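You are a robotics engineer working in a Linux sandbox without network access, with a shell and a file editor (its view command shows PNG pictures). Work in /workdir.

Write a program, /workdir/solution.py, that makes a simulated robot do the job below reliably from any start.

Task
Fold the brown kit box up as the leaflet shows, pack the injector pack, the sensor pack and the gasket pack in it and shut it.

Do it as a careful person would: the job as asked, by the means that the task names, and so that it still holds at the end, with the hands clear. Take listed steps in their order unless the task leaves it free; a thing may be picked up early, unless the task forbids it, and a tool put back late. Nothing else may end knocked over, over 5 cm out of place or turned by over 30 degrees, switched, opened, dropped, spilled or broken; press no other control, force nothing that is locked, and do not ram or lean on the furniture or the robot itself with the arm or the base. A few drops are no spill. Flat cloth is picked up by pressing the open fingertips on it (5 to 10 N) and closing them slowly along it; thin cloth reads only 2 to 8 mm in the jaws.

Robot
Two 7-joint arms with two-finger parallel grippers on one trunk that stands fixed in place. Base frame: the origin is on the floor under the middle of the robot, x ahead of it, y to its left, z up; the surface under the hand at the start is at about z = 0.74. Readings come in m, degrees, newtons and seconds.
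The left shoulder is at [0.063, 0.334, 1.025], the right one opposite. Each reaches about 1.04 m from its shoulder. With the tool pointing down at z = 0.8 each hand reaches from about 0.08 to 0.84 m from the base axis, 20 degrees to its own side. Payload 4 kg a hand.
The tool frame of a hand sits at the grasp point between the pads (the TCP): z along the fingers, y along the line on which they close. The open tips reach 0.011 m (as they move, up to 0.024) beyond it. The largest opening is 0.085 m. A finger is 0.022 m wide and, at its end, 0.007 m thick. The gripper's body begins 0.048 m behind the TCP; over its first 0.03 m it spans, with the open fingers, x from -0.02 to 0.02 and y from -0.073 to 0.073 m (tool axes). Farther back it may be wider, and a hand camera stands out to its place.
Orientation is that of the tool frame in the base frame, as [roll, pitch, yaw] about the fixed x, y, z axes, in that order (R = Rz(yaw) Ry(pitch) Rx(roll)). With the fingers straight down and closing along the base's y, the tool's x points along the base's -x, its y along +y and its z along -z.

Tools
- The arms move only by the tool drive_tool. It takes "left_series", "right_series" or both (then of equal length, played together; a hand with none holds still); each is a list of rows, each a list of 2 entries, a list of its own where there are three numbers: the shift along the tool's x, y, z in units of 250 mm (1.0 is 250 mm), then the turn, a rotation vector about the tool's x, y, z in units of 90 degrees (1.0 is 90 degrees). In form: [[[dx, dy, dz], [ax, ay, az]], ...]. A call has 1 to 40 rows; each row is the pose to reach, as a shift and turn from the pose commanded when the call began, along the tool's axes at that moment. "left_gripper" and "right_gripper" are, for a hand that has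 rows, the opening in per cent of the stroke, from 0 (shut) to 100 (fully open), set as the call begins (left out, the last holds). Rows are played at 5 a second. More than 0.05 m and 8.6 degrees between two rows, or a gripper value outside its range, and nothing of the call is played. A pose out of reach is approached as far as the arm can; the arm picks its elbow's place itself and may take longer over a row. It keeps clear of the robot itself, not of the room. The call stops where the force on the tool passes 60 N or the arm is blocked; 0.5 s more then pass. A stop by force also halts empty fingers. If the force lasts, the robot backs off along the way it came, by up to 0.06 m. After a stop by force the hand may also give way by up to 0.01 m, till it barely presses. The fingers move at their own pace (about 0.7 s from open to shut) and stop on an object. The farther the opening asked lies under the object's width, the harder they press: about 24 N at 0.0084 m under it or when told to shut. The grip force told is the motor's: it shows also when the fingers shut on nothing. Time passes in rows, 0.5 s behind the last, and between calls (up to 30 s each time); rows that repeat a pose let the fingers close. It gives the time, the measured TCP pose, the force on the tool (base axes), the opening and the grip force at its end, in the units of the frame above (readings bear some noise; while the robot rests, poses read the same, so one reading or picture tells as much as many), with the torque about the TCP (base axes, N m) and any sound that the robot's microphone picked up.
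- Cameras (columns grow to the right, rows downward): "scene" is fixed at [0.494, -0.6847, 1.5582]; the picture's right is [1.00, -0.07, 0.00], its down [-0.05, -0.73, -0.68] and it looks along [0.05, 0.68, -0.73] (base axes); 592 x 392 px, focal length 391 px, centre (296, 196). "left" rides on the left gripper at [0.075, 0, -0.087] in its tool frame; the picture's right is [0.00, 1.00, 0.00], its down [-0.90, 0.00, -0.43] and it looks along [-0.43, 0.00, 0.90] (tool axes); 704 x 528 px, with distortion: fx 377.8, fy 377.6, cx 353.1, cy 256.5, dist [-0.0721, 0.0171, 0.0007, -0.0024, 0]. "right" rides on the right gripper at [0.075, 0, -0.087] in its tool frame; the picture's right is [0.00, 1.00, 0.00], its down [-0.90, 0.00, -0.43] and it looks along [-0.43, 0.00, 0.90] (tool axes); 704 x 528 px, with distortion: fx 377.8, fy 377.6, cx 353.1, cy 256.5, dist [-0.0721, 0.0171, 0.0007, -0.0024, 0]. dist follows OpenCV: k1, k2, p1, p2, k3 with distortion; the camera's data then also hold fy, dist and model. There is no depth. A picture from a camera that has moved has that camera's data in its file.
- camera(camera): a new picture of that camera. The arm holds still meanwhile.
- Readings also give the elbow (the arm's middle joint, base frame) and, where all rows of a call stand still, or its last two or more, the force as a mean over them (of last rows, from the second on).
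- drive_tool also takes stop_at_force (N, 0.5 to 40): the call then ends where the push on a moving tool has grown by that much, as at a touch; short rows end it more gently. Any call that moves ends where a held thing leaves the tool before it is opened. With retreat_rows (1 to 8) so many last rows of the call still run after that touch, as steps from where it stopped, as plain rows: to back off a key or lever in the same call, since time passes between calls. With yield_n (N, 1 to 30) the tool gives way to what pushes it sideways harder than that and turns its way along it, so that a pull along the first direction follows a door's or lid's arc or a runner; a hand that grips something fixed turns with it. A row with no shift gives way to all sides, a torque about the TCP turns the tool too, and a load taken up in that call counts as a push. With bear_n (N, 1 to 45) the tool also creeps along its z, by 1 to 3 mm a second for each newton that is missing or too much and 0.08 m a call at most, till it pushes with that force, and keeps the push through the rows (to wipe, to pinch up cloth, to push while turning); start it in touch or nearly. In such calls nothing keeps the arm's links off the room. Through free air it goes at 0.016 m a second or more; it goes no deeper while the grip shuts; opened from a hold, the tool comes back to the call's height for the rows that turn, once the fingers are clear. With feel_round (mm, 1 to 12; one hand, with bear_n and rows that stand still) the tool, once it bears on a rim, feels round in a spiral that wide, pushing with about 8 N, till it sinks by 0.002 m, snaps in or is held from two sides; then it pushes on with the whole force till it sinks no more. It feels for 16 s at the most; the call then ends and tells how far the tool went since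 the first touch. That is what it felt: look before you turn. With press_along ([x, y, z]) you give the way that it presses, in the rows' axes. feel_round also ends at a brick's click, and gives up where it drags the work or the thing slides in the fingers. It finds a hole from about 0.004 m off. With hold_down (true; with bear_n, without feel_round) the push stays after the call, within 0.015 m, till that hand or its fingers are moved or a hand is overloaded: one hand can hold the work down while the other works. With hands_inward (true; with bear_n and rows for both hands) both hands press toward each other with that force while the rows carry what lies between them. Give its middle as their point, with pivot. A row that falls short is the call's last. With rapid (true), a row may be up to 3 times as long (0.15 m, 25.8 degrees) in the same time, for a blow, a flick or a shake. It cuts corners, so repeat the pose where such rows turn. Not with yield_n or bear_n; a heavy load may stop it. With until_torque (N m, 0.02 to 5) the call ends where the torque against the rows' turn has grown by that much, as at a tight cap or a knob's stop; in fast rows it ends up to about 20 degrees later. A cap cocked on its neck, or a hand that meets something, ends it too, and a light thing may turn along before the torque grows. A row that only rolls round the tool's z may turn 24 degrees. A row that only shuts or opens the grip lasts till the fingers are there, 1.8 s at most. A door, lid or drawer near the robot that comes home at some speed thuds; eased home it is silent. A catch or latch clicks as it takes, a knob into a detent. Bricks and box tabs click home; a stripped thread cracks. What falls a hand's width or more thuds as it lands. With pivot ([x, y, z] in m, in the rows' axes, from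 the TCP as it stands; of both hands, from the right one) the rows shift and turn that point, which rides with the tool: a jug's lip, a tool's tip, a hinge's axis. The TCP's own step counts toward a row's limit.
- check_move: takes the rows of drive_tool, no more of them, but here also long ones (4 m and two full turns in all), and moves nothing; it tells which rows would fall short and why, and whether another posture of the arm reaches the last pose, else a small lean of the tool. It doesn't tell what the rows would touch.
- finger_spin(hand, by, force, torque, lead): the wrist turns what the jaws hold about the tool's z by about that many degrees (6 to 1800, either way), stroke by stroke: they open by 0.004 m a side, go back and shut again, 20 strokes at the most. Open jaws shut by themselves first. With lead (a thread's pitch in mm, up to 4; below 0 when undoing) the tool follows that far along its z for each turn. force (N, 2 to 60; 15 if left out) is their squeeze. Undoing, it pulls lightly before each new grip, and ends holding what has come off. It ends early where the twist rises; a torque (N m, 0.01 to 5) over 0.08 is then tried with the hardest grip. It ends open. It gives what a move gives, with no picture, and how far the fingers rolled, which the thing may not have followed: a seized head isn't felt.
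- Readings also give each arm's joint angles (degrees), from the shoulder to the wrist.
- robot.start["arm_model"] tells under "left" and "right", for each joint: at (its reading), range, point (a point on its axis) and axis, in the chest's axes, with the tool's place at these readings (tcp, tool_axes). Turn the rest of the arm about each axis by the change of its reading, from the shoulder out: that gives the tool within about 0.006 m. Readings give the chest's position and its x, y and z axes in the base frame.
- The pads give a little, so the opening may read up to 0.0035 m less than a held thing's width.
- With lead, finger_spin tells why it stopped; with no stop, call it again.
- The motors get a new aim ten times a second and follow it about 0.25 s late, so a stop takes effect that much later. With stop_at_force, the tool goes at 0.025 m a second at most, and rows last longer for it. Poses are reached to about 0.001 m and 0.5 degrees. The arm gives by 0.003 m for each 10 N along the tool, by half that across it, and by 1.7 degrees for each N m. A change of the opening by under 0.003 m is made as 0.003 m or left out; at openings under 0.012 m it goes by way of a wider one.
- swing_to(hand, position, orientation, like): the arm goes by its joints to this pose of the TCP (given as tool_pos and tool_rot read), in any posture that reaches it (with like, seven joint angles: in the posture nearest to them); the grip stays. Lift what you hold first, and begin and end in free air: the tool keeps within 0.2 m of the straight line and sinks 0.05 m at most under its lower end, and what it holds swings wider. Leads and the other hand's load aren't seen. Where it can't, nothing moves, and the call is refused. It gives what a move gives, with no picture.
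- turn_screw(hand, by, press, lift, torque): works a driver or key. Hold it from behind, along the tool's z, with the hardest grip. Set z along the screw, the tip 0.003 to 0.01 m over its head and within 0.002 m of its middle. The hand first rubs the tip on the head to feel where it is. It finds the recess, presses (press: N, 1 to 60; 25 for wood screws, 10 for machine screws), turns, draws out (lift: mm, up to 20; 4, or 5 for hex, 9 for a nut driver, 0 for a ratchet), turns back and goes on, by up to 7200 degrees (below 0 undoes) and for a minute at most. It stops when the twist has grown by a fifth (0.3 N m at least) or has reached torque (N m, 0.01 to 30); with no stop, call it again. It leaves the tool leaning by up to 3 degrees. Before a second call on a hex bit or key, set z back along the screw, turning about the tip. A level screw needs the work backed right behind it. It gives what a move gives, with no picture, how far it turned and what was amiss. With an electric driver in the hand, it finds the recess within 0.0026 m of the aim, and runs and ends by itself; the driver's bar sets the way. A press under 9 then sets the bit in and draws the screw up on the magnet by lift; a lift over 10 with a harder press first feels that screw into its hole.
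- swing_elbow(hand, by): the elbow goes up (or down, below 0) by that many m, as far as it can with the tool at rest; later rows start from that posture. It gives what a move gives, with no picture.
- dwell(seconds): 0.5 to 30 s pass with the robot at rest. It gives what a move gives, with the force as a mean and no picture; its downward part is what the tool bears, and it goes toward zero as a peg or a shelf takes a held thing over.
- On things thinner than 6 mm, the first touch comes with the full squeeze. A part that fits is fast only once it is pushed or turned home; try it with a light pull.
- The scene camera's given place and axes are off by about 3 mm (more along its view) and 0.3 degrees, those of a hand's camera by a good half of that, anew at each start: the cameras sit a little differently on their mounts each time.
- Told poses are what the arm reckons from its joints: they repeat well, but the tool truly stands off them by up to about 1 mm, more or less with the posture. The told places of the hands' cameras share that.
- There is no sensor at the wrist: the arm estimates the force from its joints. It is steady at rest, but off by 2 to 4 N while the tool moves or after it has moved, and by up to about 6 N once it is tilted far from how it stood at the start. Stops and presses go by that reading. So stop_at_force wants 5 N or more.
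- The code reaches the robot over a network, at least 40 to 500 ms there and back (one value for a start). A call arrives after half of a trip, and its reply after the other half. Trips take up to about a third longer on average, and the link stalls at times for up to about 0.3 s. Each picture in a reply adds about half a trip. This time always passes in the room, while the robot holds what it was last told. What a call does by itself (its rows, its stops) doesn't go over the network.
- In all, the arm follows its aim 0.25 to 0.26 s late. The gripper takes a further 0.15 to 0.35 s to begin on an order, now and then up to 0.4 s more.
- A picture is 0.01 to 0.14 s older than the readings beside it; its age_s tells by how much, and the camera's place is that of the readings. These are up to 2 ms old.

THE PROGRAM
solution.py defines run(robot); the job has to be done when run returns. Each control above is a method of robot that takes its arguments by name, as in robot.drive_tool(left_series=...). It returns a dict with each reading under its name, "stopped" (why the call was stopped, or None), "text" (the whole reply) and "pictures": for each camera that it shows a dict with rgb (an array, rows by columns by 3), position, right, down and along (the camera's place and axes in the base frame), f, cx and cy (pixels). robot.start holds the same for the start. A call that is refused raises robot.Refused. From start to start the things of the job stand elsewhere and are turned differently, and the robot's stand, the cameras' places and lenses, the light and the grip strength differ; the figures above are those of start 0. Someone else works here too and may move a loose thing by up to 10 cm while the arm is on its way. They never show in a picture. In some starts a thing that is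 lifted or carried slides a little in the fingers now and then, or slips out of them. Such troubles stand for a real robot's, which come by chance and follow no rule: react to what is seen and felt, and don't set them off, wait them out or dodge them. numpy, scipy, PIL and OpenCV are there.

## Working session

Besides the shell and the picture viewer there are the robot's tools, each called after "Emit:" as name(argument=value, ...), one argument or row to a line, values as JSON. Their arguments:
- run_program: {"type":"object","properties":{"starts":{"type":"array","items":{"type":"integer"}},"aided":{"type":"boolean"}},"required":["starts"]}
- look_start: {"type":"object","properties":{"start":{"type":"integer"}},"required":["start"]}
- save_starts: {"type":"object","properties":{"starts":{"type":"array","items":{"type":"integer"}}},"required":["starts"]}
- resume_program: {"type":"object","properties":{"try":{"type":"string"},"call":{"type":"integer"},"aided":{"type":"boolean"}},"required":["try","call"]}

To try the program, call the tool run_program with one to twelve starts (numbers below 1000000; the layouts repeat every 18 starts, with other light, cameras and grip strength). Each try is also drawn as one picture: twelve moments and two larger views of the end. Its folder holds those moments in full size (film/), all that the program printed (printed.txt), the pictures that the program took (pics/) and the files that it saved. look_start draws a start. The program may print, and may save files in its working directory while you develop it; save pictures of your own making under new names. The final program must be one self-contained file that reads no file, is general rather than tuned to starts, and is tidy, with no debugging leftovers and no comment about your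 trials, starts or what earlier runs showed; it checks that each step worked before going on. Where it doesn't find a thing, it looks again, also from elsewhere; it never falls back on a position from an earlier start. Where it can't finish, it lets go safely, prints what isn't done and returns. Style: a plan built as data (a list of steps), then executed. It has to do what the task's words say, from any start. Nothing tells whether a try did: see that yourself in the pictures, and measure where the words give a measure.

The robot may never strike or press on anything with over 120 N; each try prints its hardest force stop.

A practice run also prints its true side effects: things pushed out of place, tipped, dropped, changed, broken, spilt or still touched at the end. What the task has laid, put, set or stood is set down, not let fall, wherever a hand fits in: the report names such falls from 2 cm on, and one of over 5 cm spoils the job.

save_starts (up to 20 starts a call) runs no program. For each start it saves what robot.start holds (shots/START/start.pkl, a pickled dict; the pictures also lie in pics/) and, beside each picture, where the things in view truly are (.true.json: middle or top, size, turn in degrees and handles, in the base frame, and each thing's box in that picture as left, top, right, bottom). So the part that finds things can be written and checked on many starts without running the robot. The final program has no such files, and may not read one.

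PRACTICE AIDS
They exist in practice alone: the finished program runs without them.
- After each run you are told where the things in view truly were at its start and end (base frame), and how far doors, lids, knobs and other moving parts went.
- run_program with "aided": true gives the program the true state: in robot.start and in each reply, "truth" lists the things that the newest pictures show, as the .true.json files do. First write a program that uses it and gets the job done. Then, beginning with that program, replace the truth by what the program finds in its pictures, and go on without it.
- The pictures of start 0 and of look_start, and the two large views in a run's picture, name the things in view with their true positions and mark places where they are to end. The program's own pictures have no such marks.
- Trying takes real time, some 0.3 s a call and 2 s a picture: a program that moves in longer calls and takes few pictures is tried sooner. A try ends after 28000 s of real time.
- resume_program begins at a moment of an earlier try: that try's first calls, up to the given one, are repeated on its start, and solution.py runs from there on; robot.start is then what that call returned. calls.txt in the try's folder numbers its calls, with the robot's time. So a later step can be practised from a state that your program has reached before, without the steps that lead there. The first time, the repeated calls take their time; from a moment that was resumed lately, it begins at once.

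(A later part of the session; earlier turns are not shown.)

```bash
cd /workdir; sed -n 1,330p dev/steps.py
```

```text
# ---------------------------------------------------------------- the job

# frame: the pack's; pose: the tool's; up: the way out; held: the tool's pose in the pack's frame once the jaws are shut.
Grasp = namedtuple('Grasp', 'hand frame pose up width held')


class Job:
    def __init__(self, robot):
        self.arms = Arms(robot)
        self.state = dict.fromkeys(PLACE + HINGES + ['on lid'], 0.0)
        self.locked = {'wall top', 'inner wall'}
        self.edge = None
        self.views = []
        self.packs = {}
        self.upset = set()
        self.extra = 0.0
        self.load = None

    @property
    def box(self):
        return flat(*(self.state[k] for k in PLACE))

    @property
    def height(self):
        """How high a hand has to be to pass over the box."""
        return max(110.0, np.vstack(box_solids(panel_frames(self.state)))[:, 2].max() - TABLE + 55)

    def go(self, poses, then=None, gaps=None):
        self.arms.travel(poses, self.height, then, gaps)

    def placed(self, frame):
        self.state.update(x=frame[0, 3], y=frame[1, 3], yaw=heading(frame))

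    def in_box(self, frame):
        return (np.linalg.inv(self.box) @ frame)[:2, 3]

    def inside(self, name):
        return name in self.packs and 'front wall' in self.locked and (abs(self.in_box(self.packs[name])) < (100, 85)).all()

    def packed(self, name):
        """Whether the pack lies on its own place in the box."""
        if not self.inside(name) or name in self.upset:
            return False
        askew = sin(heading(self.packs[name]) - self.state['yaw'])
        return (abs(self.in_box(self.packs[name]) - PACKS[name].spot) < (12, 10)).all() and abs(askew) < sin(14)

    # ------------------------------------------------------------ looking

    def take_views(self, poses):
        self.straighten([h for h in HANDS if not self.arms.upright(h)])
        self.go({h: within_reach(h, p) for h, p in poses.items()}, gaps=dict.fromkeys(poses, 85))
        self.views = [self.arms.view(h) for h in poses]

    def note_packs(self, names=PACKS):
        seen = {name: find_pack(self.views, self.edge, PACKS[name], name in self.upset) for name in names}
        self.packs.update({name: frame for name, frame in seen.items() if frame is not None})
        return [name for name, frame in seen.items() if frame is not None]

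    def overviews(self):
        """Takes pictures of the whole table from one place after another."""
        for x, y, lean in ((500, 280, 25), (400, 200, 15), (580, 380, 30), (420, 430, 15)):
            self.take_views({h: hand_at(x, y * SIDE[h], TABLE + 430, -lean) for h in HANDS})
            yield

    def straighten(self, hands):
        """Swings these arms into their usual posture, high over the table."""
        arms = self.arms
        for hand in HANDS if hands else ():
            arms.tried({hand: [within_reach(hand, arms.raised(hand, 360))]})
        for hand in sorted(hands, key=lambda h: -SIDE[h] * arms.aim[h][1, 3]):
            arms.swing(hand, hand_at(500, 280 * SIDE[hand], TABLE + 430, -25))

    def survey(self):
        """Brings the arms into a good posture and finds the table's edge, the blank and the packs."""
        self.straighten(HANDS)
        found = False
        for _ in self.overviews():
            self.edge = self.edge or find_edge(self.views)
            if self.edge:
                self.note_packs()
                found = found or self.search()
                if found and len(self.packs) == len(PACKS):
                    return
        if not found:
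            raise Failed('the blank was not found')

    def calibrate(self):
        """Finds how the cameras truly sit on the hands, from where the blank seems to lie as the hands turn."""
        frame, rows, seen = self.box, [], []
        for spin, vs in ((0, (125, -125)), (90, (135, -225))):
            self.take_views({h: frame @ hand_at(20, v, 280, spin=spin * SIDE[h]) for h, v in zip(HANDS, vs)})
            for hand, view in zip(HANDS, self.views):
                fit = find_box([view], self.edge, {**self.state, 'z': 0.0}, refined=['z'])
                if fit is None:
                    raise Failed('the blank was not seen')
                rows.append(np.hstack([np.eye(3)[:, :2]] + [-view.axes.T * (h == hand) for h in HANDS]))
                seen += [fit['x'], fit['y'], fit['z']]
        found, misfit = np.linalg.lstsq(np.vstack(rows), seen, rcond=None)[:2]
        self.mark(f'{found} {misfit}')
        if misfit[0] > 20 or abs(found[2:]).max() > 10:
            raise Failed('the blank has moved')
        self.arms.mount = {h: self.arms.mount[h] + off for h, off in zip(HANDS, found[2:].reshape(2, 3))}
        self.look()

    def search(self):
        """Looks for the box wherever card shows in the newest pictures."""
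        card = np.vstack([v.ground[v.card & v.clear & (abs(v.ground[..., 0] - self.edge - 250) < 250)] for v in self.views])
        if len(card) < 1000:
            return False
        x, y = np.median(card, axis=0)
        fits = [find_box(self.views, self.edge, {**self.state, 'x': x, 'y': y + 60, 'yaw': yaw}) for yaw in (-35, 0, 35)]
        fits = [fit for fit in fits if fit]
        if fits:
            self.state = max(fits, key=lambda fit: fit['fit'])
        return bool(fits)

    def look(self, creases=()):
        """Finds the box again from above, and measures the named creases anew."""
        for attempt, (u, v) in enumerate(((20, 125), (-10, 160), (20, 125))):
            if attempt == 2 and not any(self.search() for _ in self.overviews()):
                break
            frame = flat(self.state['x'], self.state['y'], 0)
            poses = {h: frame @ hand_at(u, v * SIDE[h], 280) for h in HANDS}
            if self.state['lid'] > 80:   # a lid that is ajar shows only from low down
                poses['right'] = frame @ hand_at(u, -280, 170, side=-50)
            self.take_views(poses)
            for hand in HANDS if self.state['lid'] < 80 else ():
                self.arms.settle(hand)
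            free = [name for name in HINGES if name not in self.locked]
            state = find_box(self.views, self.edge, self.state, [name for name in free if name in creases or attempt],
                             [name for name in free if abs(self.state[name]) > 4])
            if state:
                moved = apart(self.box, flat(*(state[k] for k in PLACE)))[0] > 45
                self.state = state
                if state['x'] - self.edge < 135:
                    self.edge = find_edge(self.views) or self.edge
                self.note_packs()
                return self.look(creases) if moved else None
        raise Failed('the box was not found')

    # ------------------------------------------------------------ moving the box

    def edge_in_box(self, v):
        """Where the table's front edge crosses the box's frame, at v along it."""
        return (self.edge - self.box[0, 3] - self.box[0, 1] * v) / self.box[0, 0]

    def pin(self, spot, height):
        """The shut hand with its lowest edge this high over the flat card. spot: u, v, lean, side, spin."""
        pose = hand_at(*spot[:2], CARD + height, *spot[2:])
        return self.box @ shift(z=abs(pose[2, 0]) * PAD + abs(pose[2, 1]) * 6.5) @ pose

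    def with_lid(self, pose):
        """The way down to a pose on the flat card. Where the lid stands up, the fingertips rock the box over onto it."""
        back = self.state['back wall'] + self.state['lid']
        tip = np.linalg.inv(self.box) @ pose @ [0, 0, TIP, 1]
        angles = np.linspace(back + 5, 0, 12) if back > 8 else [0]
        return [shift(*(self.box @ (rocked(-a) @ tip - tip))[:3]) @ pose for a in angles]

    def bring(self, inset, *ys):
        """Brings the box square to the table, with its middle inset from the edge. Packs in the way are set aside first."""
        y = np.interp(self.edge, (300, 450), ys)
        for _ in range(10):
            for name in PACKS:
                if name in self.packs and not self.inside(name) and self.in_the_way(*self.packs[name][:2, 3]):
                    self.set_aside(name)
                    self.look()
            goal = flat(self.edge + inset, y, 0)
            off, turned = abs(goal - self.box)[:2, 3], abs(self.state['yaw'])
            if off[0] < max(5, inset / 15) and off[1] < 15 and turned < 2.2 and not self.state['on lid']:
                return
            if 'front wall' in self.locked:
                self.carry(goal)
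            elif inset < 110 and (off[0] > 110 or off[1] > 90 or turned > 8):
                self.slide(shift(135 - inset) @ goal)
            else:
                self.slide(goal)
            self.look()
        raise Failed('the box would not stay in its place')

    def slide(self, goal):
        """Drags the blank with the fingertips of both hands."""
        box, spots = self.box, {'left': 30, 'right': -230}
        distance, angle = apart(box, goal)
        shares = np.linspace(0, 1, int(max(distance / 15, angle / 2.5)) + 2)

        def finger(hand, share, z):
            way = ((goal - box) @ [10, spots[hand], 0, 1])[:3]
            far = np.linalg.norm(way) + 1e-6
            lead = share * way / far * min(4 + 0.09 * far, 16, far)   # the arms give and the fingers creep
            return shift(*lead) @ between(box, goal, share) @ hand_at(10, spots[hand], z, side=10 * SIDE[hand])

        self.go({h: finger(h, 0, 12) for h in HANDS}, gaps=dict.fromkeys(HANDS, 0))
        path = [(0, 3), (0, 0.5)] + [(share, 0.5) for share in shares] + [(1, 0.5), (1, 4.5), (1, 20)]
        self.arms.move({h: [finger(h, *p) for p in path] for h in HANDS})
        self.placed(goal)

    def over_front(self, z, tilt=0.0):
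        return self.box @ rocked(tilt) @ hand_at(0, 83.4, z)

    def take_front(self):
        """The left hand grips the double front wall, and sets the box back on its base if it lies on its lid."""
        tilt = self.state['on lid'] * self.state['back wall']
        self.go({'left': self.over_front(68, tilt), 'right': within_reach('right', self.box @ hand_at(20, -320, 250))}, gaps={'left': 32})
        self.arms.move({'left': [self.over_front(32, tilt)]}, stop_at_force=GENTLE)
        self.arms.move({}, {'left': 0})
        self.mark('front')
        if not 6 < self.arms.gap('left') < 13:
            raise Failed('the front wall was missed')
        if tilt:
            self.arms.move({'left': [self.over_front(32, a) for a in np.linspace(tilt, 0, 10)]})
            self.state['on lid'] = 0
            self.mark('based')

    def leave_front(self):
        self.arms.move({'left': [self.over_front(32)] * 4 + [self.over_front(100)]}, {'left': 32})

    def carry(self, goal):
        self.take_front()
        self.placed(goal)
        self.arms.move({'left': [self.over_front(32)]}, step=20)
        self.leave_front()

    # ------------------------------------------------------------ folding

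    def fold(self, panel, hand, hinge, outward, length, angle, most, pin, lean=(22, 22), depth=(17, 11), side=0, spin=180,
             across=0, beyond=None, seesaw=False, press=9, firm=0, hold=3, links=(), back=None):
        """Folds a panel over by angle, so that it springs back to where it belongs. One hand pins the blank; the other gets
        under the panel's rim, beyond the table's edge or while the blank is tipped over that edge, and follows its arc."""
        arms, other = self.arms, OTHER[hand]
        angle = min(angle + self.extra, most)
        if beyond:
            hinge = (self.edge_in_box(hinge[1] + sin(outward) * (length + sum(w for w, _ in links))) - beyond, hinge[1])
        frame = self.box @ shift(*hinge, CARD / 2) @ turn('z', outward)
        point = (-PAD * cos(spin), -9 * sin(spin))

        def finger(a, inward=0.0, base=np.eye(4), tilt=0.0):
            now, deep = np.interp(a, (45, angle), lean), np.interp(a, (60, 110), depth)
            left = a
            for width, limit in links:
                base, left = base @ turn('y', -min(left, limit)) @ shift(width), max(0.0, left - limit)
            rim = base @ turn('y', -left) @ np.array([length, 0, -CARD / 2, 1])
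            slope = max(a + tilt, 90 - now)
            return frame @ hand_at(rim[0] - deep * cos(slope) - inward, across * np.interp(a, (25, 70), (0, 1)),
                                   rim[2] - deep * sin(slope), now, side, spin, point=point)

        first = max(0.0, self.state[panel] - 20) if not links else 0.0
        if seesaw and first < 22:
            pivot = self.edge_in_box(pin[1])

            def tipped(t):
                return self.box @ shift(pivot) @ turn('y', -t) @ shift(-pivot)

            def astride(z, t=0.0):
                return tipped(t) @ hand_at(min(pivot + 30, -25), pin[1], z, side=5 * SIDE[other], spin=90 * SIDE[hand], gap=85)

            def kept_up(t):
                rise = (hinge[0] + length - pivot) * sin(10) - (hinge[0] - pivot) * sin(t)
                return np.degrees(np.arcsin(rise / length)) - t

            def under(t, inward):
                return finger(kept_up(t), inward, np.linalg.inv(frame) @ tipped(t) @ np.linalg.inv(self.box) @ frame, t)

            down = self.with_lid(astride(3.5)) + [astride(-2.5)] + [astride(-6.5, t) for t in (0, 3.3, 6.7, 10)]
            self.go({other: shift(z=10) @ down[0], hand: under(10, -19)}, {other: down}, {other: 85, hand: 0})
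            tilts = [10, *np.linspace(10, 0, 8)]
            arms.move({hand: [under(10, -8)] + [under(t, 2) for t in tilts], other: [astride(-9, t) for t in [10, *tilts]]})
            first, path = kept_up(0), []
        else:
            spot = (*pin, 0, 15 * SIDE[other], 90 * SIDE[other]) if seesaw else pin
            down = self.with_lid(self.pin(spot, 2)) + [self.pin(spot, z) for z in (-press / 2, -press)]
            self.go({other: shift(z=10) @ down[0], hand: finger(first, -25)}, {other: down}, dict.fromkeys(HANDS, 0))
            path = [finger(first, -8), finger(first)]
        self.state['on lid'] = int(self.state['back wall'] > 8)
        self.mark('set')
        sweep = np.linspace(first, angle, int((angle - first) / 9) + 2)
        arms.move({hand: path + [finger(a, np.interp(a, (30, 70), (2.5, 0))) for a in sweep]})
        arms.firm({hand: finger(angle)}, firm)
        arms.wait(hold)
        self.mark('folded')
        way = [finger(a) for a in np.linspace(angle, back or 0.55 * angle - 15, 6)[1:]]
        way.append(shift(*frame[:3, :3] @ [12, 0, 25]) @ way[-1])
        arms.move({hand: way + [shift(z=50) @ way[-1]], other: [arms.aim[other]] * 7 + [shift(z=20) @ arms.aim[other], arms.raised(other, 110)]})
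        self.state[panel] = 0.6 * (links[0][1] if links else angle) - 3
        if links:
            self.state.update({'wall top': 56.0, 'inner wall': 23.0})

    def turn_ears(self, left, right, angle=155):
        """Turns two diagonal ears in. Each hand grips one, so that they hold the box between them."""
        arms, ears = self.arms, {'left': left, 'right': right}
        angle = min(angle + self.extra, 168)

        def grip(hand, a, up=34):
            far, front = (1 if ears[hand].startswith('far') else -1), SIDE[hand]
            side = self.state['far side' if far > 0 else 'near side']
            return (self.box @ shift(101.5 * far, 83.5 * front, CARD / 2) @ turn('y', (90 - side) * far) @ turn('z', a * far * front)
                    @ hand_at(0, 36 * front, up, spin=-90 * far * front))

        start = {h: self.state[ears[h]] for h in HANDS}
        self.go({h: grip(h, start[h], 60) for h in HANDS}, gaps=dict.fromkeys(HANDS, 36))
        arms.move({h: [grip(h, start[h])] for h in HANDS}, stop_at_force=GENTLE)
        arms.move({}, dict.fromkeys(HANDS, 0))
        self.mark('shut')
        if not all(1.5 < arms.gap(h) < 6 for h in HANDS):
            raise Failed('an ear was missed')
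        arms.move({h: [grip(h, a) for a in np.linspace(start[h], angle, 24)] for h in HANDS})
        arms.wait(3)
        self.mark('folded')
        arms.move({h: [grip(h, a) for a in np.linspace(angle, 90, 10)] for h in HANDS})
        arms.move({h: [grip(h, 90)] * 3 + [grip(h, 90, 90)] for h in HANDS}, dict.fromkeys(HANDS, 22))
        self.state.update({left: 87.0, right: 87.0})

    def roll_front(self):
        """Raises the front wall with one finger, rolls the inner wall over the ears with the other and presses its tabs home."""
        arms, front = self.arms, min(self.state['front wall'] - 3, 78)

        def astride(height, gap, off=0.0, lean=0.0, wall=90):
            """The hand over the front wall, with the outer fingertip at this height of the wall's outer face."""
            return (self.box @ shift(0, 86.5, CARD / 2) @ turn('x', wall - 90)
                    @ hand_at(0, CARD / 2 + off, height - CARD / 2, side=lean, gap=gap, point=(0, -gap / 2)))

        spot = (10, -45, 0, -18, -90)
        pin = [self.pin(spot, -7)]
        self.go({'right': self.pin(spot, 12), 'left': astride(80, 46, 7, 15, front)},
                {'right': [self.pin(spot, 2), self.pin(spot, -4)] + pin, 'left': [astride(44, 46, 7, 15, front)]}, {'left': 46, 'right': 0})
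        self.mark('set')
        arms.move({'left': [astride(44, 46, np.interp(a, (front, front + 12), (7, -1)), 15, a) for a in np.linspace(front, 90, 8)]
                   + [astride(37, 46, 0, 12), astride(31, 46, 0, 8)]})
        self.mark('down')
```

```bash
cd /workdir; sed -n 330,640p dev/steps.py
```

```text
        self.mark('down')
        arms.move({'left': [astride(z, 32, 0, 6) for z in (31, 30, 26, 22)], 'right': pin}, {'left': 32})
        arms.move({'left': [astride(z, 24, 0, 2) for z in (22, 21, 17, 14)], 'right': pin}, {'left': 24})
        self.mark('24')
        arms.move({'left': [astride(12, 22, 0, -2), astride(10, 22, 0, -4)], 'right': pin})
        arms.move({'left': [astride(10, 22, 0, -4)] * 3, 'right': pin}, {'left': 0})
        self.mark('shut')
        for lean in (6, -4) * 6:
            if arms.gap('left') < 10.5:
                break
            arms.move({'left': [astride(12, arms.gap('left'), 2, lean)] * 3, 'right': pin})
            self.mark('rock')
        arms.move({'left': [astride(12, 9)] * 2, 'right': pin})
        arms.wait(2)
        arms.move({'left': [astride(12, 9)] * 4 + [astride(70, 9)], 'right': pin * 6 + [shift(z=20) @ pin[0], arms.raised('right', 120)]}, {'left': 24})
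        self.mark('open')
        top = [self.box @ hand_at(0, 83.4, z, spin=90) for z in (70, 54, 50, 46, 46, 42, 42, 42, 50, 60, 90)]
        self.go({'left': top[0]}, {'left': top[1:]}, {'left': 0})
        self.state.update({'front wall': 90.0, 'wall top': 90.0, 'inner wall': 90.0})

    def lock_front(self):
        """From here on the front wall, the sides and the front ears hold one another square."""
        names = ['front wall', 'far side', 'near side', 'far front ear', 'near front ear']
        self.state.update(dict.fromkeys(names, 90.0))
        self.locked.update(names)

    def raise_back(self, lever=118, angle=93):
        """Folds the back wall upright. Lifting by the near wing, and not by the far end, leaves the lid's crease stiff."""
        arms, spot, first = self.arms, (0, -35, 0, 15, 90), max(0.0, self.state['back wall'] - 12)

        def finger(a, inward=3.5):
            return (self.box @ shift(-142.3 + inward, -86.5 - lever * cos(a), lever * sin(a))
                    @ hand_at(0, 0, 0, -25, 24 + a / 5.5, point=(PAD, 0)) @ shift(z=18))

        self.go({'left': self.pin(spot, 12), 'right': finger(first, -25)}, {'left': [self.pin(spot, z) for z in (2, -5, -10)]}, dict.fromkeys(HANDS, 0))
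        arms.move({'right': [finger(first, -8), finger(first, 0)] + [finger(a) for a in np.linspace(first, angle, 24)]})
        self.mark('folded')
        arms.wait(2)
        arms.move({'right': [finger(a) for a in np.linspace(angle, 34, 10)] + [finger(34, -25), shift(z=100) @ finger(34, -25)],
                   'left': [arms.aim['left']] * 11 + [shift(z=20) @ arms.aim['left'], arms.raised('left', 130)]})
        self.state['back wall'] = 32.0

    def on_lid(self, back, lid, lever, off=0.0):
        """The right fingertips on the outside of the lid, this far from the lid's own crease."""
        a = back + lid
        v = 86.5 + 53.2 * cos(back) + lever * cos(a) + (CARD / 2 + off) * sin(a)
        z = CARD / 2 + 53.2 * sin(back) + lever * sin(a) - (CARD / 2 + off) * cos(a)
        return self.box @ turn('z', -90) @ hand_at(v, 0, z, np.interp(a, (10, 30, 55, 70, 90), (35, 47, 60, 48, 35)), point=(-PAD, 0))

    def on_wall(self, sign, off, z, gap=0):
        """Fingertips against the outside of the front (1) or back (-1) wall."""
        return self.box @ turn('z', 90 * sign) @ hand_at(87.8 + off, 0, z, 30, gap=gap, point=(-PAD, 0))

    def on_corner(self, rise, flap, ahead=0.0, above=0.0):
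        """The open left hand astride the tuck flap's crease, with the lid this many degrees above level: one
        fingertip on the lid, the other on the flap."""
        gap, lever = 40, 27
        out, down = lever * cos(flap) + CARD / 2 * sin(flap), lever * sin(flap) - CARD / 2 * cos(flap)
        lean = np.degrees(np.arcsin((down + CARD / 2) / gap))
        return (self.box @ shift(0, -86.5, 54.5) @ turn('x', rise)
                @ hand_at(0, 163.3 + out + ahead, above - down, side=lean, gap=gap, point=(0, -gap / 2)))

    def lift_back(self):
        """The right hand pushes the back wall upright by the lid. A lid that lies low is scooped up first, and the
        fingers slide in toward the back wall once there is room for the hand, so that the lid's own crease does not give."""
        lid, back, bent = self.on_lid, self.state['back wall'], self.state['lid']
        if back + bent < 62:
            low = np.clip(back - 14, 5.5, 40)
            way = ([lid(low + a, 0, lever) for a, lever in ((0, 235), (0, 170), (3.5, 167), (6.5, 160))]
                   + [lid(a, 0, 148) for a in np.linspace(low + 10, 55, 6)]
                   + [lid(a, 0, lever) for a, lever in ((57, 125), (58, 100), (59, 75), (61, 55))])
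            back, bent = 63, 0
        else:
            way = [shift(*self.box[:3, 1] * -max(45, 25 + 163 * cos(back + bent))) @ lid(back, bent, 35)]
        self.go({'right': way[0]}, gaps={'right': 0})
        self.arms.move({'right': way + [lid(a, bent, 35) for a in np.linspace(back, 90, int((90 - back) / 7) + 2)]})
        self.mark('up')

    def shut(self, rise=27, tuck=106):
        """Lowers the lid with the wings inside the box, bends the flap in behind the front wall and presses the lid home."""
        arms, lid, wall, corner = self.arms, self.on_lid, self.on_wall, self.on_corner
        rest = self.state['flap']
        self.go({'left': wall(1, 10, 40, 60)}, {'left': [wall(1, 0.5, 40, 60)]}, {'left': 60})
        self.lift_back()
        arms.move({'right': [lid(90, a, 35) for a in np.linspace(self.state['lid'], 90 - rise, 12)]})
        arms.firm({'right': lid(90, 90 - rise, 35)}, 1)
        self.mark('lid')
        arms.move({'left': [wall(1, 45, 40), shift(z=110) @ wall(1, 45, 40), corner(rise, rest, 25, 45), corner(rise, rest, 0, 20), corner(rise - 2, rest)]}, {'left': 40})
        self.mark('flap')
        arms.move({'right': [lid(90, 90 - rise, 35, 12), wall(-1, 30, 80), wall(-1, 30, 42), wall(-1, 2, 42)]})
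        self.mark('back')
        shares = np.linspace(0, 1, 7)
        arms.move({'left': [corner(rise - 3, rest + t * (tuck - rest), -3 * t) for t in shares], 'right': [wall(-1, 2 - 6 * t, 42) for t in shares]})
        self.mark('push')
        arms.move({'left': [corner(a, tuck, -3) for a in np.linspace(rise - 3, 12.5, 6)]})
        self.mark('in')
        arms.move({'left': [corner(12.5, tuck, ahead) for ahead in (3, 9, 15, 20)], 'right': [wall(-1, off, 42) for off in (-3, -2, -1, -0.5)]})
        self.mark('off')
        arms.move({'left': [corner(a, tuck, 20) for a in np.linspace(12.5, -0.4, 8)]})
        self.mark('down')
        arms.wait(3)
        arms.move({'left': [corner(0, tuck, 24, 4), corner(0, tuck, 40, 80)], 'right': [wall(-1, 10, 42), wall(-1, 20, 130)]})
        self.mark('left')
        self.state.update({'back wall': 88.0, 'lid': 92.0, 'flap': 87.0})
        arms.wait(5)
        self.mark('wait')

    # ------------------------------------------------------------ the packs

    def in_the_way(self, x, y):
        return x < self.edge + 335 and -345 < y < 410 or (abs(self.in_box(flat(x, y, 0)) - (0, -75)) < (205, 325)).all() and 'front wall' not in self.locked

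    def by_the_box(self, name):
        u, v = self.in_box(self.packs[name])
        return 'front wall' in self.locked and abs(u) < 170 and -110 < v < 150

    def hand_for(self, name):
        return 'left' if self.packs[name][1, 3] > self.state['y'] - 120 else 'right'

    def grasp_for(self, hand, name):
        """The grasp on a pack: across its width, or by its faces if it lies on its side. The hand leans no more than its reach asks for."""
        frame, size = self.packs[name], np.array(PACKS[name].size)
        across = 1 if abs(frame[2, 1]) < 0.7 else 2
        y = frame[:3, across]
        x = np.cross(y, (0, 0, 1)) / np.linalg.norm(y[:2])
        sign = np.sign(x @ (frame[:3, 3] - SHOULDER * [1, SIDE[hand], 1]))
        level = shift(*frame[:3, 3])
        level[:3, :3] = np.column_stack([sign * x, sign * y, np.cross(x, y)])
        frame = min((frame @ turn('x', a) @ turn('z', b) for a in (0, 180) for b in (0, 180)), key=lambda f: apart(f, level)[1])
        top = 1 / max(abs(level[:3, 2] @ frame[:3, :3]) * 2 / size)
        leans = sorted(((lean, side) for lean in range(0, 46, 5) for side in range(-24, 25, 4)), key=lambda l: l[0] + 3 * abs(l[1]))
        for lean, side in leans:
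            pose, square = (level @ hand_at(0, 0, max(7 - top, top - 17) + PAD * sin(lean), -lean, s, gap=size[across]) for s in (side, 0))
            if reaches(hand, shift(z=50) @ pose):
                return Grasp(hand, frame, pose, level[:3, 2], size[across], np.linalg.inv(frame) @ square)
        raise Failed(f'the {name} is out of reach')

    def inspect(self, name):
        """Takes a close look at a pack, from a second place too if it may have tumbled. Returns the grasp on it."""
        arms, seen = self.arms, name in self.packs
        for _ in range(5):
            if not seen and not any(self.note_packs([name]) for _ in self.overviews()):
                break
            hand, before = self.hand_for(name), self.packs[name]
            aside = hand_at(self.edge + 150, 380 * SIDE[OTHER[hand]], TABLE + 280)
            hover = within_reach(hand, shift(z=100) @ self.grasp_for(hand, name).pose)
            arms.travel({hand: hover, OTHER[hand]: within_reach(OTHER[hand], aside)}, 260, gaps={hand: 85})
            self.views = [arms.view(hand)]
            seen = self.note_packs([name])
            if seen and np.linalg.norm((before - self.packs[name])[:2, 3]) < 30:
                if name in self.upset:
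                    arms.move({hand: [within_reach(hand, shift(0, 70 * SIDE[hand], 20) @ hover)]})
                    self.packs[name] = find_tumbled(self.views + [arms.view(hand)], self.edge, PACKS[name], self.packs[name])
                return self.grasp_for(hand, name)
        raise Failed(f'the {name} was not found')

    def pick(self, name, square=False):
        """Takes a pack by its middle. If it is to be held square under an upright hand, it may have to be set aside first."""
        arms = self.arms
        for _ in range(6):
            grasp = hand, frame, pose, up, width, held = self.inspect(name)
            if square and held[2, 2] > -0.999:
                self.set_aside(name)
                continue
            opening, above = (width + 9, 50) if self.by_the_box(name) else (width + 26, 25)
            arms.move({hand: [shift(*up * z) @ pose for z in (65, above)]}, {hand: opening})
            if arms.tried({hand: [pose]}, stop_at_force=GENTLE):
                arms.move({hand: [pose] * 3}, {hand: width - 6})
                self.mark('held')
                if abs(arms.gap(hand) - width + 1) < 3 and apart(frame, find_held(arms.view(hand), self.edge, PACKS[name], frame))[0] < 10:
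                    self.load = grasp
                    return grasp
                arms.move({hand: [pose] * 3}, {hand: opening})
            arms.move({hand: [shift(*up * 65) @ pose]})
            self.upset.add(name)
        raise Failed(f'the {name} could not be taken')

    def holding(self):
        return self.load and abs(self.arms.gap(self.load.hand) - self.load.width + 1) < 3

    def bear(self, name, way):
        """Carries the held pack along the way."""
        del self.packs[name]
        self.upset.add(name)
        self.arms.move({self.load.hand: [shift(z=12) @ self.load.pose] + way}, step=30, holding=True)
        if not self.holding():
            raise Failed(f'the {name} slipped out')

    def set_down(self, name, way, pose, room):
        """Lowers the held pack to the pose and lets it go. With no pose, or if something is in its place, it is taken back along the way."""
        arms, hand = self.arms, self.load.hand
        if pose is not None:
            arms.tried({hand: [shift(z=way[-1][2, 3] - pose[2, 3]) @ pose, pose]}, holding=True, stop_at_force=GENTLE)
        self.mark('down')
        if pose is None or arms.pose(hand)[2, 3] - pose[2, 3] > 14:
            if self.holding():
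                arms.move({hand: way[::-1]}, step=30, holding=True)
            raise Failed(f'the {name} did not get to its place')
        pose = arms.aim[hand]
        arms.move({hand: [pose] * 3 + [pose @ shift(z=-25), within_reach(hand, shift(z=55) @ pose @ shift(z=-25))]}, {hand: self.load.width + room})
        self.load = None

    def set_aside(self, name):
        """Lays a pack flat on the nearest bare place that is out of the way and easy to reach."""
        pack = PACKS[name]
        spots = [(x, y) for x in np.arange(self.edge + 85, 720, 25) for y in (*range(440, 620, 20), *range(-380, -560, -20))]
        for _ in self.overviews():
            self.note_packs([name])
            bare = [s for s in spots if s[1] * SIDE[self.hand_for(name)] > 0 and not self.in_the_way(*s)
                    and any(view.bare(*s, 68) for view in self.views)]
            if bare:
                break
        else:
            raise Failed(f'there is no room for the {name}')
        hand, frame, start, _, _, held = self.pick(name)
        lean = apart(hand_at(0, 0, 0), held)[1]
        tool = between(hand_at(0, 0, 0), held, 46 / max(lean, 46))   # a pack that the hand cannot lay quite flat tips over the rest
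        corners = block(pack, tool @ np.linalg.inv(held))[0]
        tool = shift(*-corners.mean(0)[:2], -corners[:, 2].min()) @ tool
        poses = [flat(*s, 0) @ tool for s in bare if s[1] * SIDE[hand] > 0 and reaches(hand, flat(*s, 0) @ shift(z=36) @ tool)]
        if not poses:
            raise Failed(f'there is no room for the {name}')
        pose = min(poses, key=lambda p: apart(p, start)[0])
        high = 70 if self.by_the_box(name) else 36
        way = [shift(z=high) @ start, shift(z=high) @ between(start, pose, 0.5), shift(z=36) @ pose]
        self.bear(name, way)
        self.set_down(name, way, pose, 20 if lean < 46 else 6)
        self.packs[name] = lying(pack, *(pose @ np.linalg.inv(held))[:2, 3], 0)
        if lean < 46:
            self.upset.discard(name)

    def pack(self, name):
        """Carries a pack low round the lid and end first over a wall, and sets it down in the box."""
        if self.packed(name):
            return
        pack, (u, v) = PACKS[name], PACKS[name].spot
        hand, _, start, _, _, held = self.pick(name, square=True)
        base = self.box @ shift(z=pack.size[2] / 2)
        place = base @ shift(u, v, CARD)
        if hand == 'left':
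            outside, inside = (base @ shift(u, y) @ turn('z', 90) @ held for y in (170, 25))
        else:
            outside, inside = base @ shift(154, -30) @ turn('x', 20) @ held, place @ held
        wide = SIDE[hand] * max(SIDE[hand] * start[1, 3], SIDE[hand] * outside[1, 3])
        round_the_box = [(36, start), *((38, shift(y=wide - p[1, 3]) @ p) for p in (start, outside)), (38, outside), (72, outside), (66, inside)]
        way = [shift(z=z) @ p for z, p in ([(66, start)] if self.by_the_box(name) else round_the_box) + [(64, place @ held)]]
        self.bear(name, way)
        view = self.arms.view(hand)
        expected = self.arms.aim[hand] @ np.linalg.inv(held)
        slid = np.linalg.inv(find_held(view, self.edge, pack, expected)) @ expected
        off = apart(slid, np.eye(4))
        self.mark(f'slid {slid[:3, 3]} {off[1]:.1f}')
        pose = place @ held if np.less(off, (5, 8)).all() else place @ shift(y=-slid[1, 3]) @ slid @ held if np.less(off, (25, 25)).all() else None
        self.set_down(name, way, pose, 7)
        self.upset.discard(name)

    # ------------------------------------------------------------ running the plan

    def mark(self, tag):
        pass

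    def let_go(self):
        """Sets down a pack that is still held, frees both hands from whatever they touch and lifts them clear."""
        arms = self.arms
        if self.holding():
            hand = self.load.hand
            arms.tried({hand: [shift(z=TABLE + 20 - arms.aim[hand][2, 3]) @ arms.aim[hand]]}, stop_at_force=GENTLE)
        self.load = None
        arms.tried({h: [arms.aim[h]] * 3 for h in HANDS}, {h: min(85, arms.gap(h) + 16) if arms.gap(h) > 1.5 else 0 for h in HANDS})
        for hand in HANDS:
            arms.tried({hand: [within_reach(hand, arms.aim[hand] @ shift(z=-70))]}, step=15)
        for hand in HANDS:
            arms.tried({hand: [within_reach(hand, arms.raised(hand, 260))]})

    def lacking(self, step):
        """What is not yet as the step should leave it."""
        return [name for name, window in step.wanted.items()
                if not (self.packed(name) if name in PACKS else window[0] <= self.state[name] <= window[1])]

    def carry_out(self, step):
        """Does a step, checks it in new pictures and repeats it where it has not worked."""
        self.extra, acted, lost = 0.0, False, False
        for _ in range(5):
            try:
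                if lost:
                    self.look(HINGES)
                if not acted:
                    if step.station:
                        self.bring(*step.station)
                    step.action(self, **step.how)
                    acted = True
                    if step.wanted:
                        self.look([*step.wanted, *step.moves])
                lacking = self.lacking(step)
                if not lacking:
                    return
                print(f'{step.title}: not yet right: {", ".join(lacking)}')
                short = [step.wanted[name][0] + 3 - self.state[name] for name in lacking if name in HINGES]
                self.extra += np.clip(max(short, default=0) / 0.6, 0, 12)
                acted = lost = False
            except Failed as failure:
                print(f'{step.title}: {failure}')
                self.let_go()
                lost = True
        raise Failed(step.title)
```

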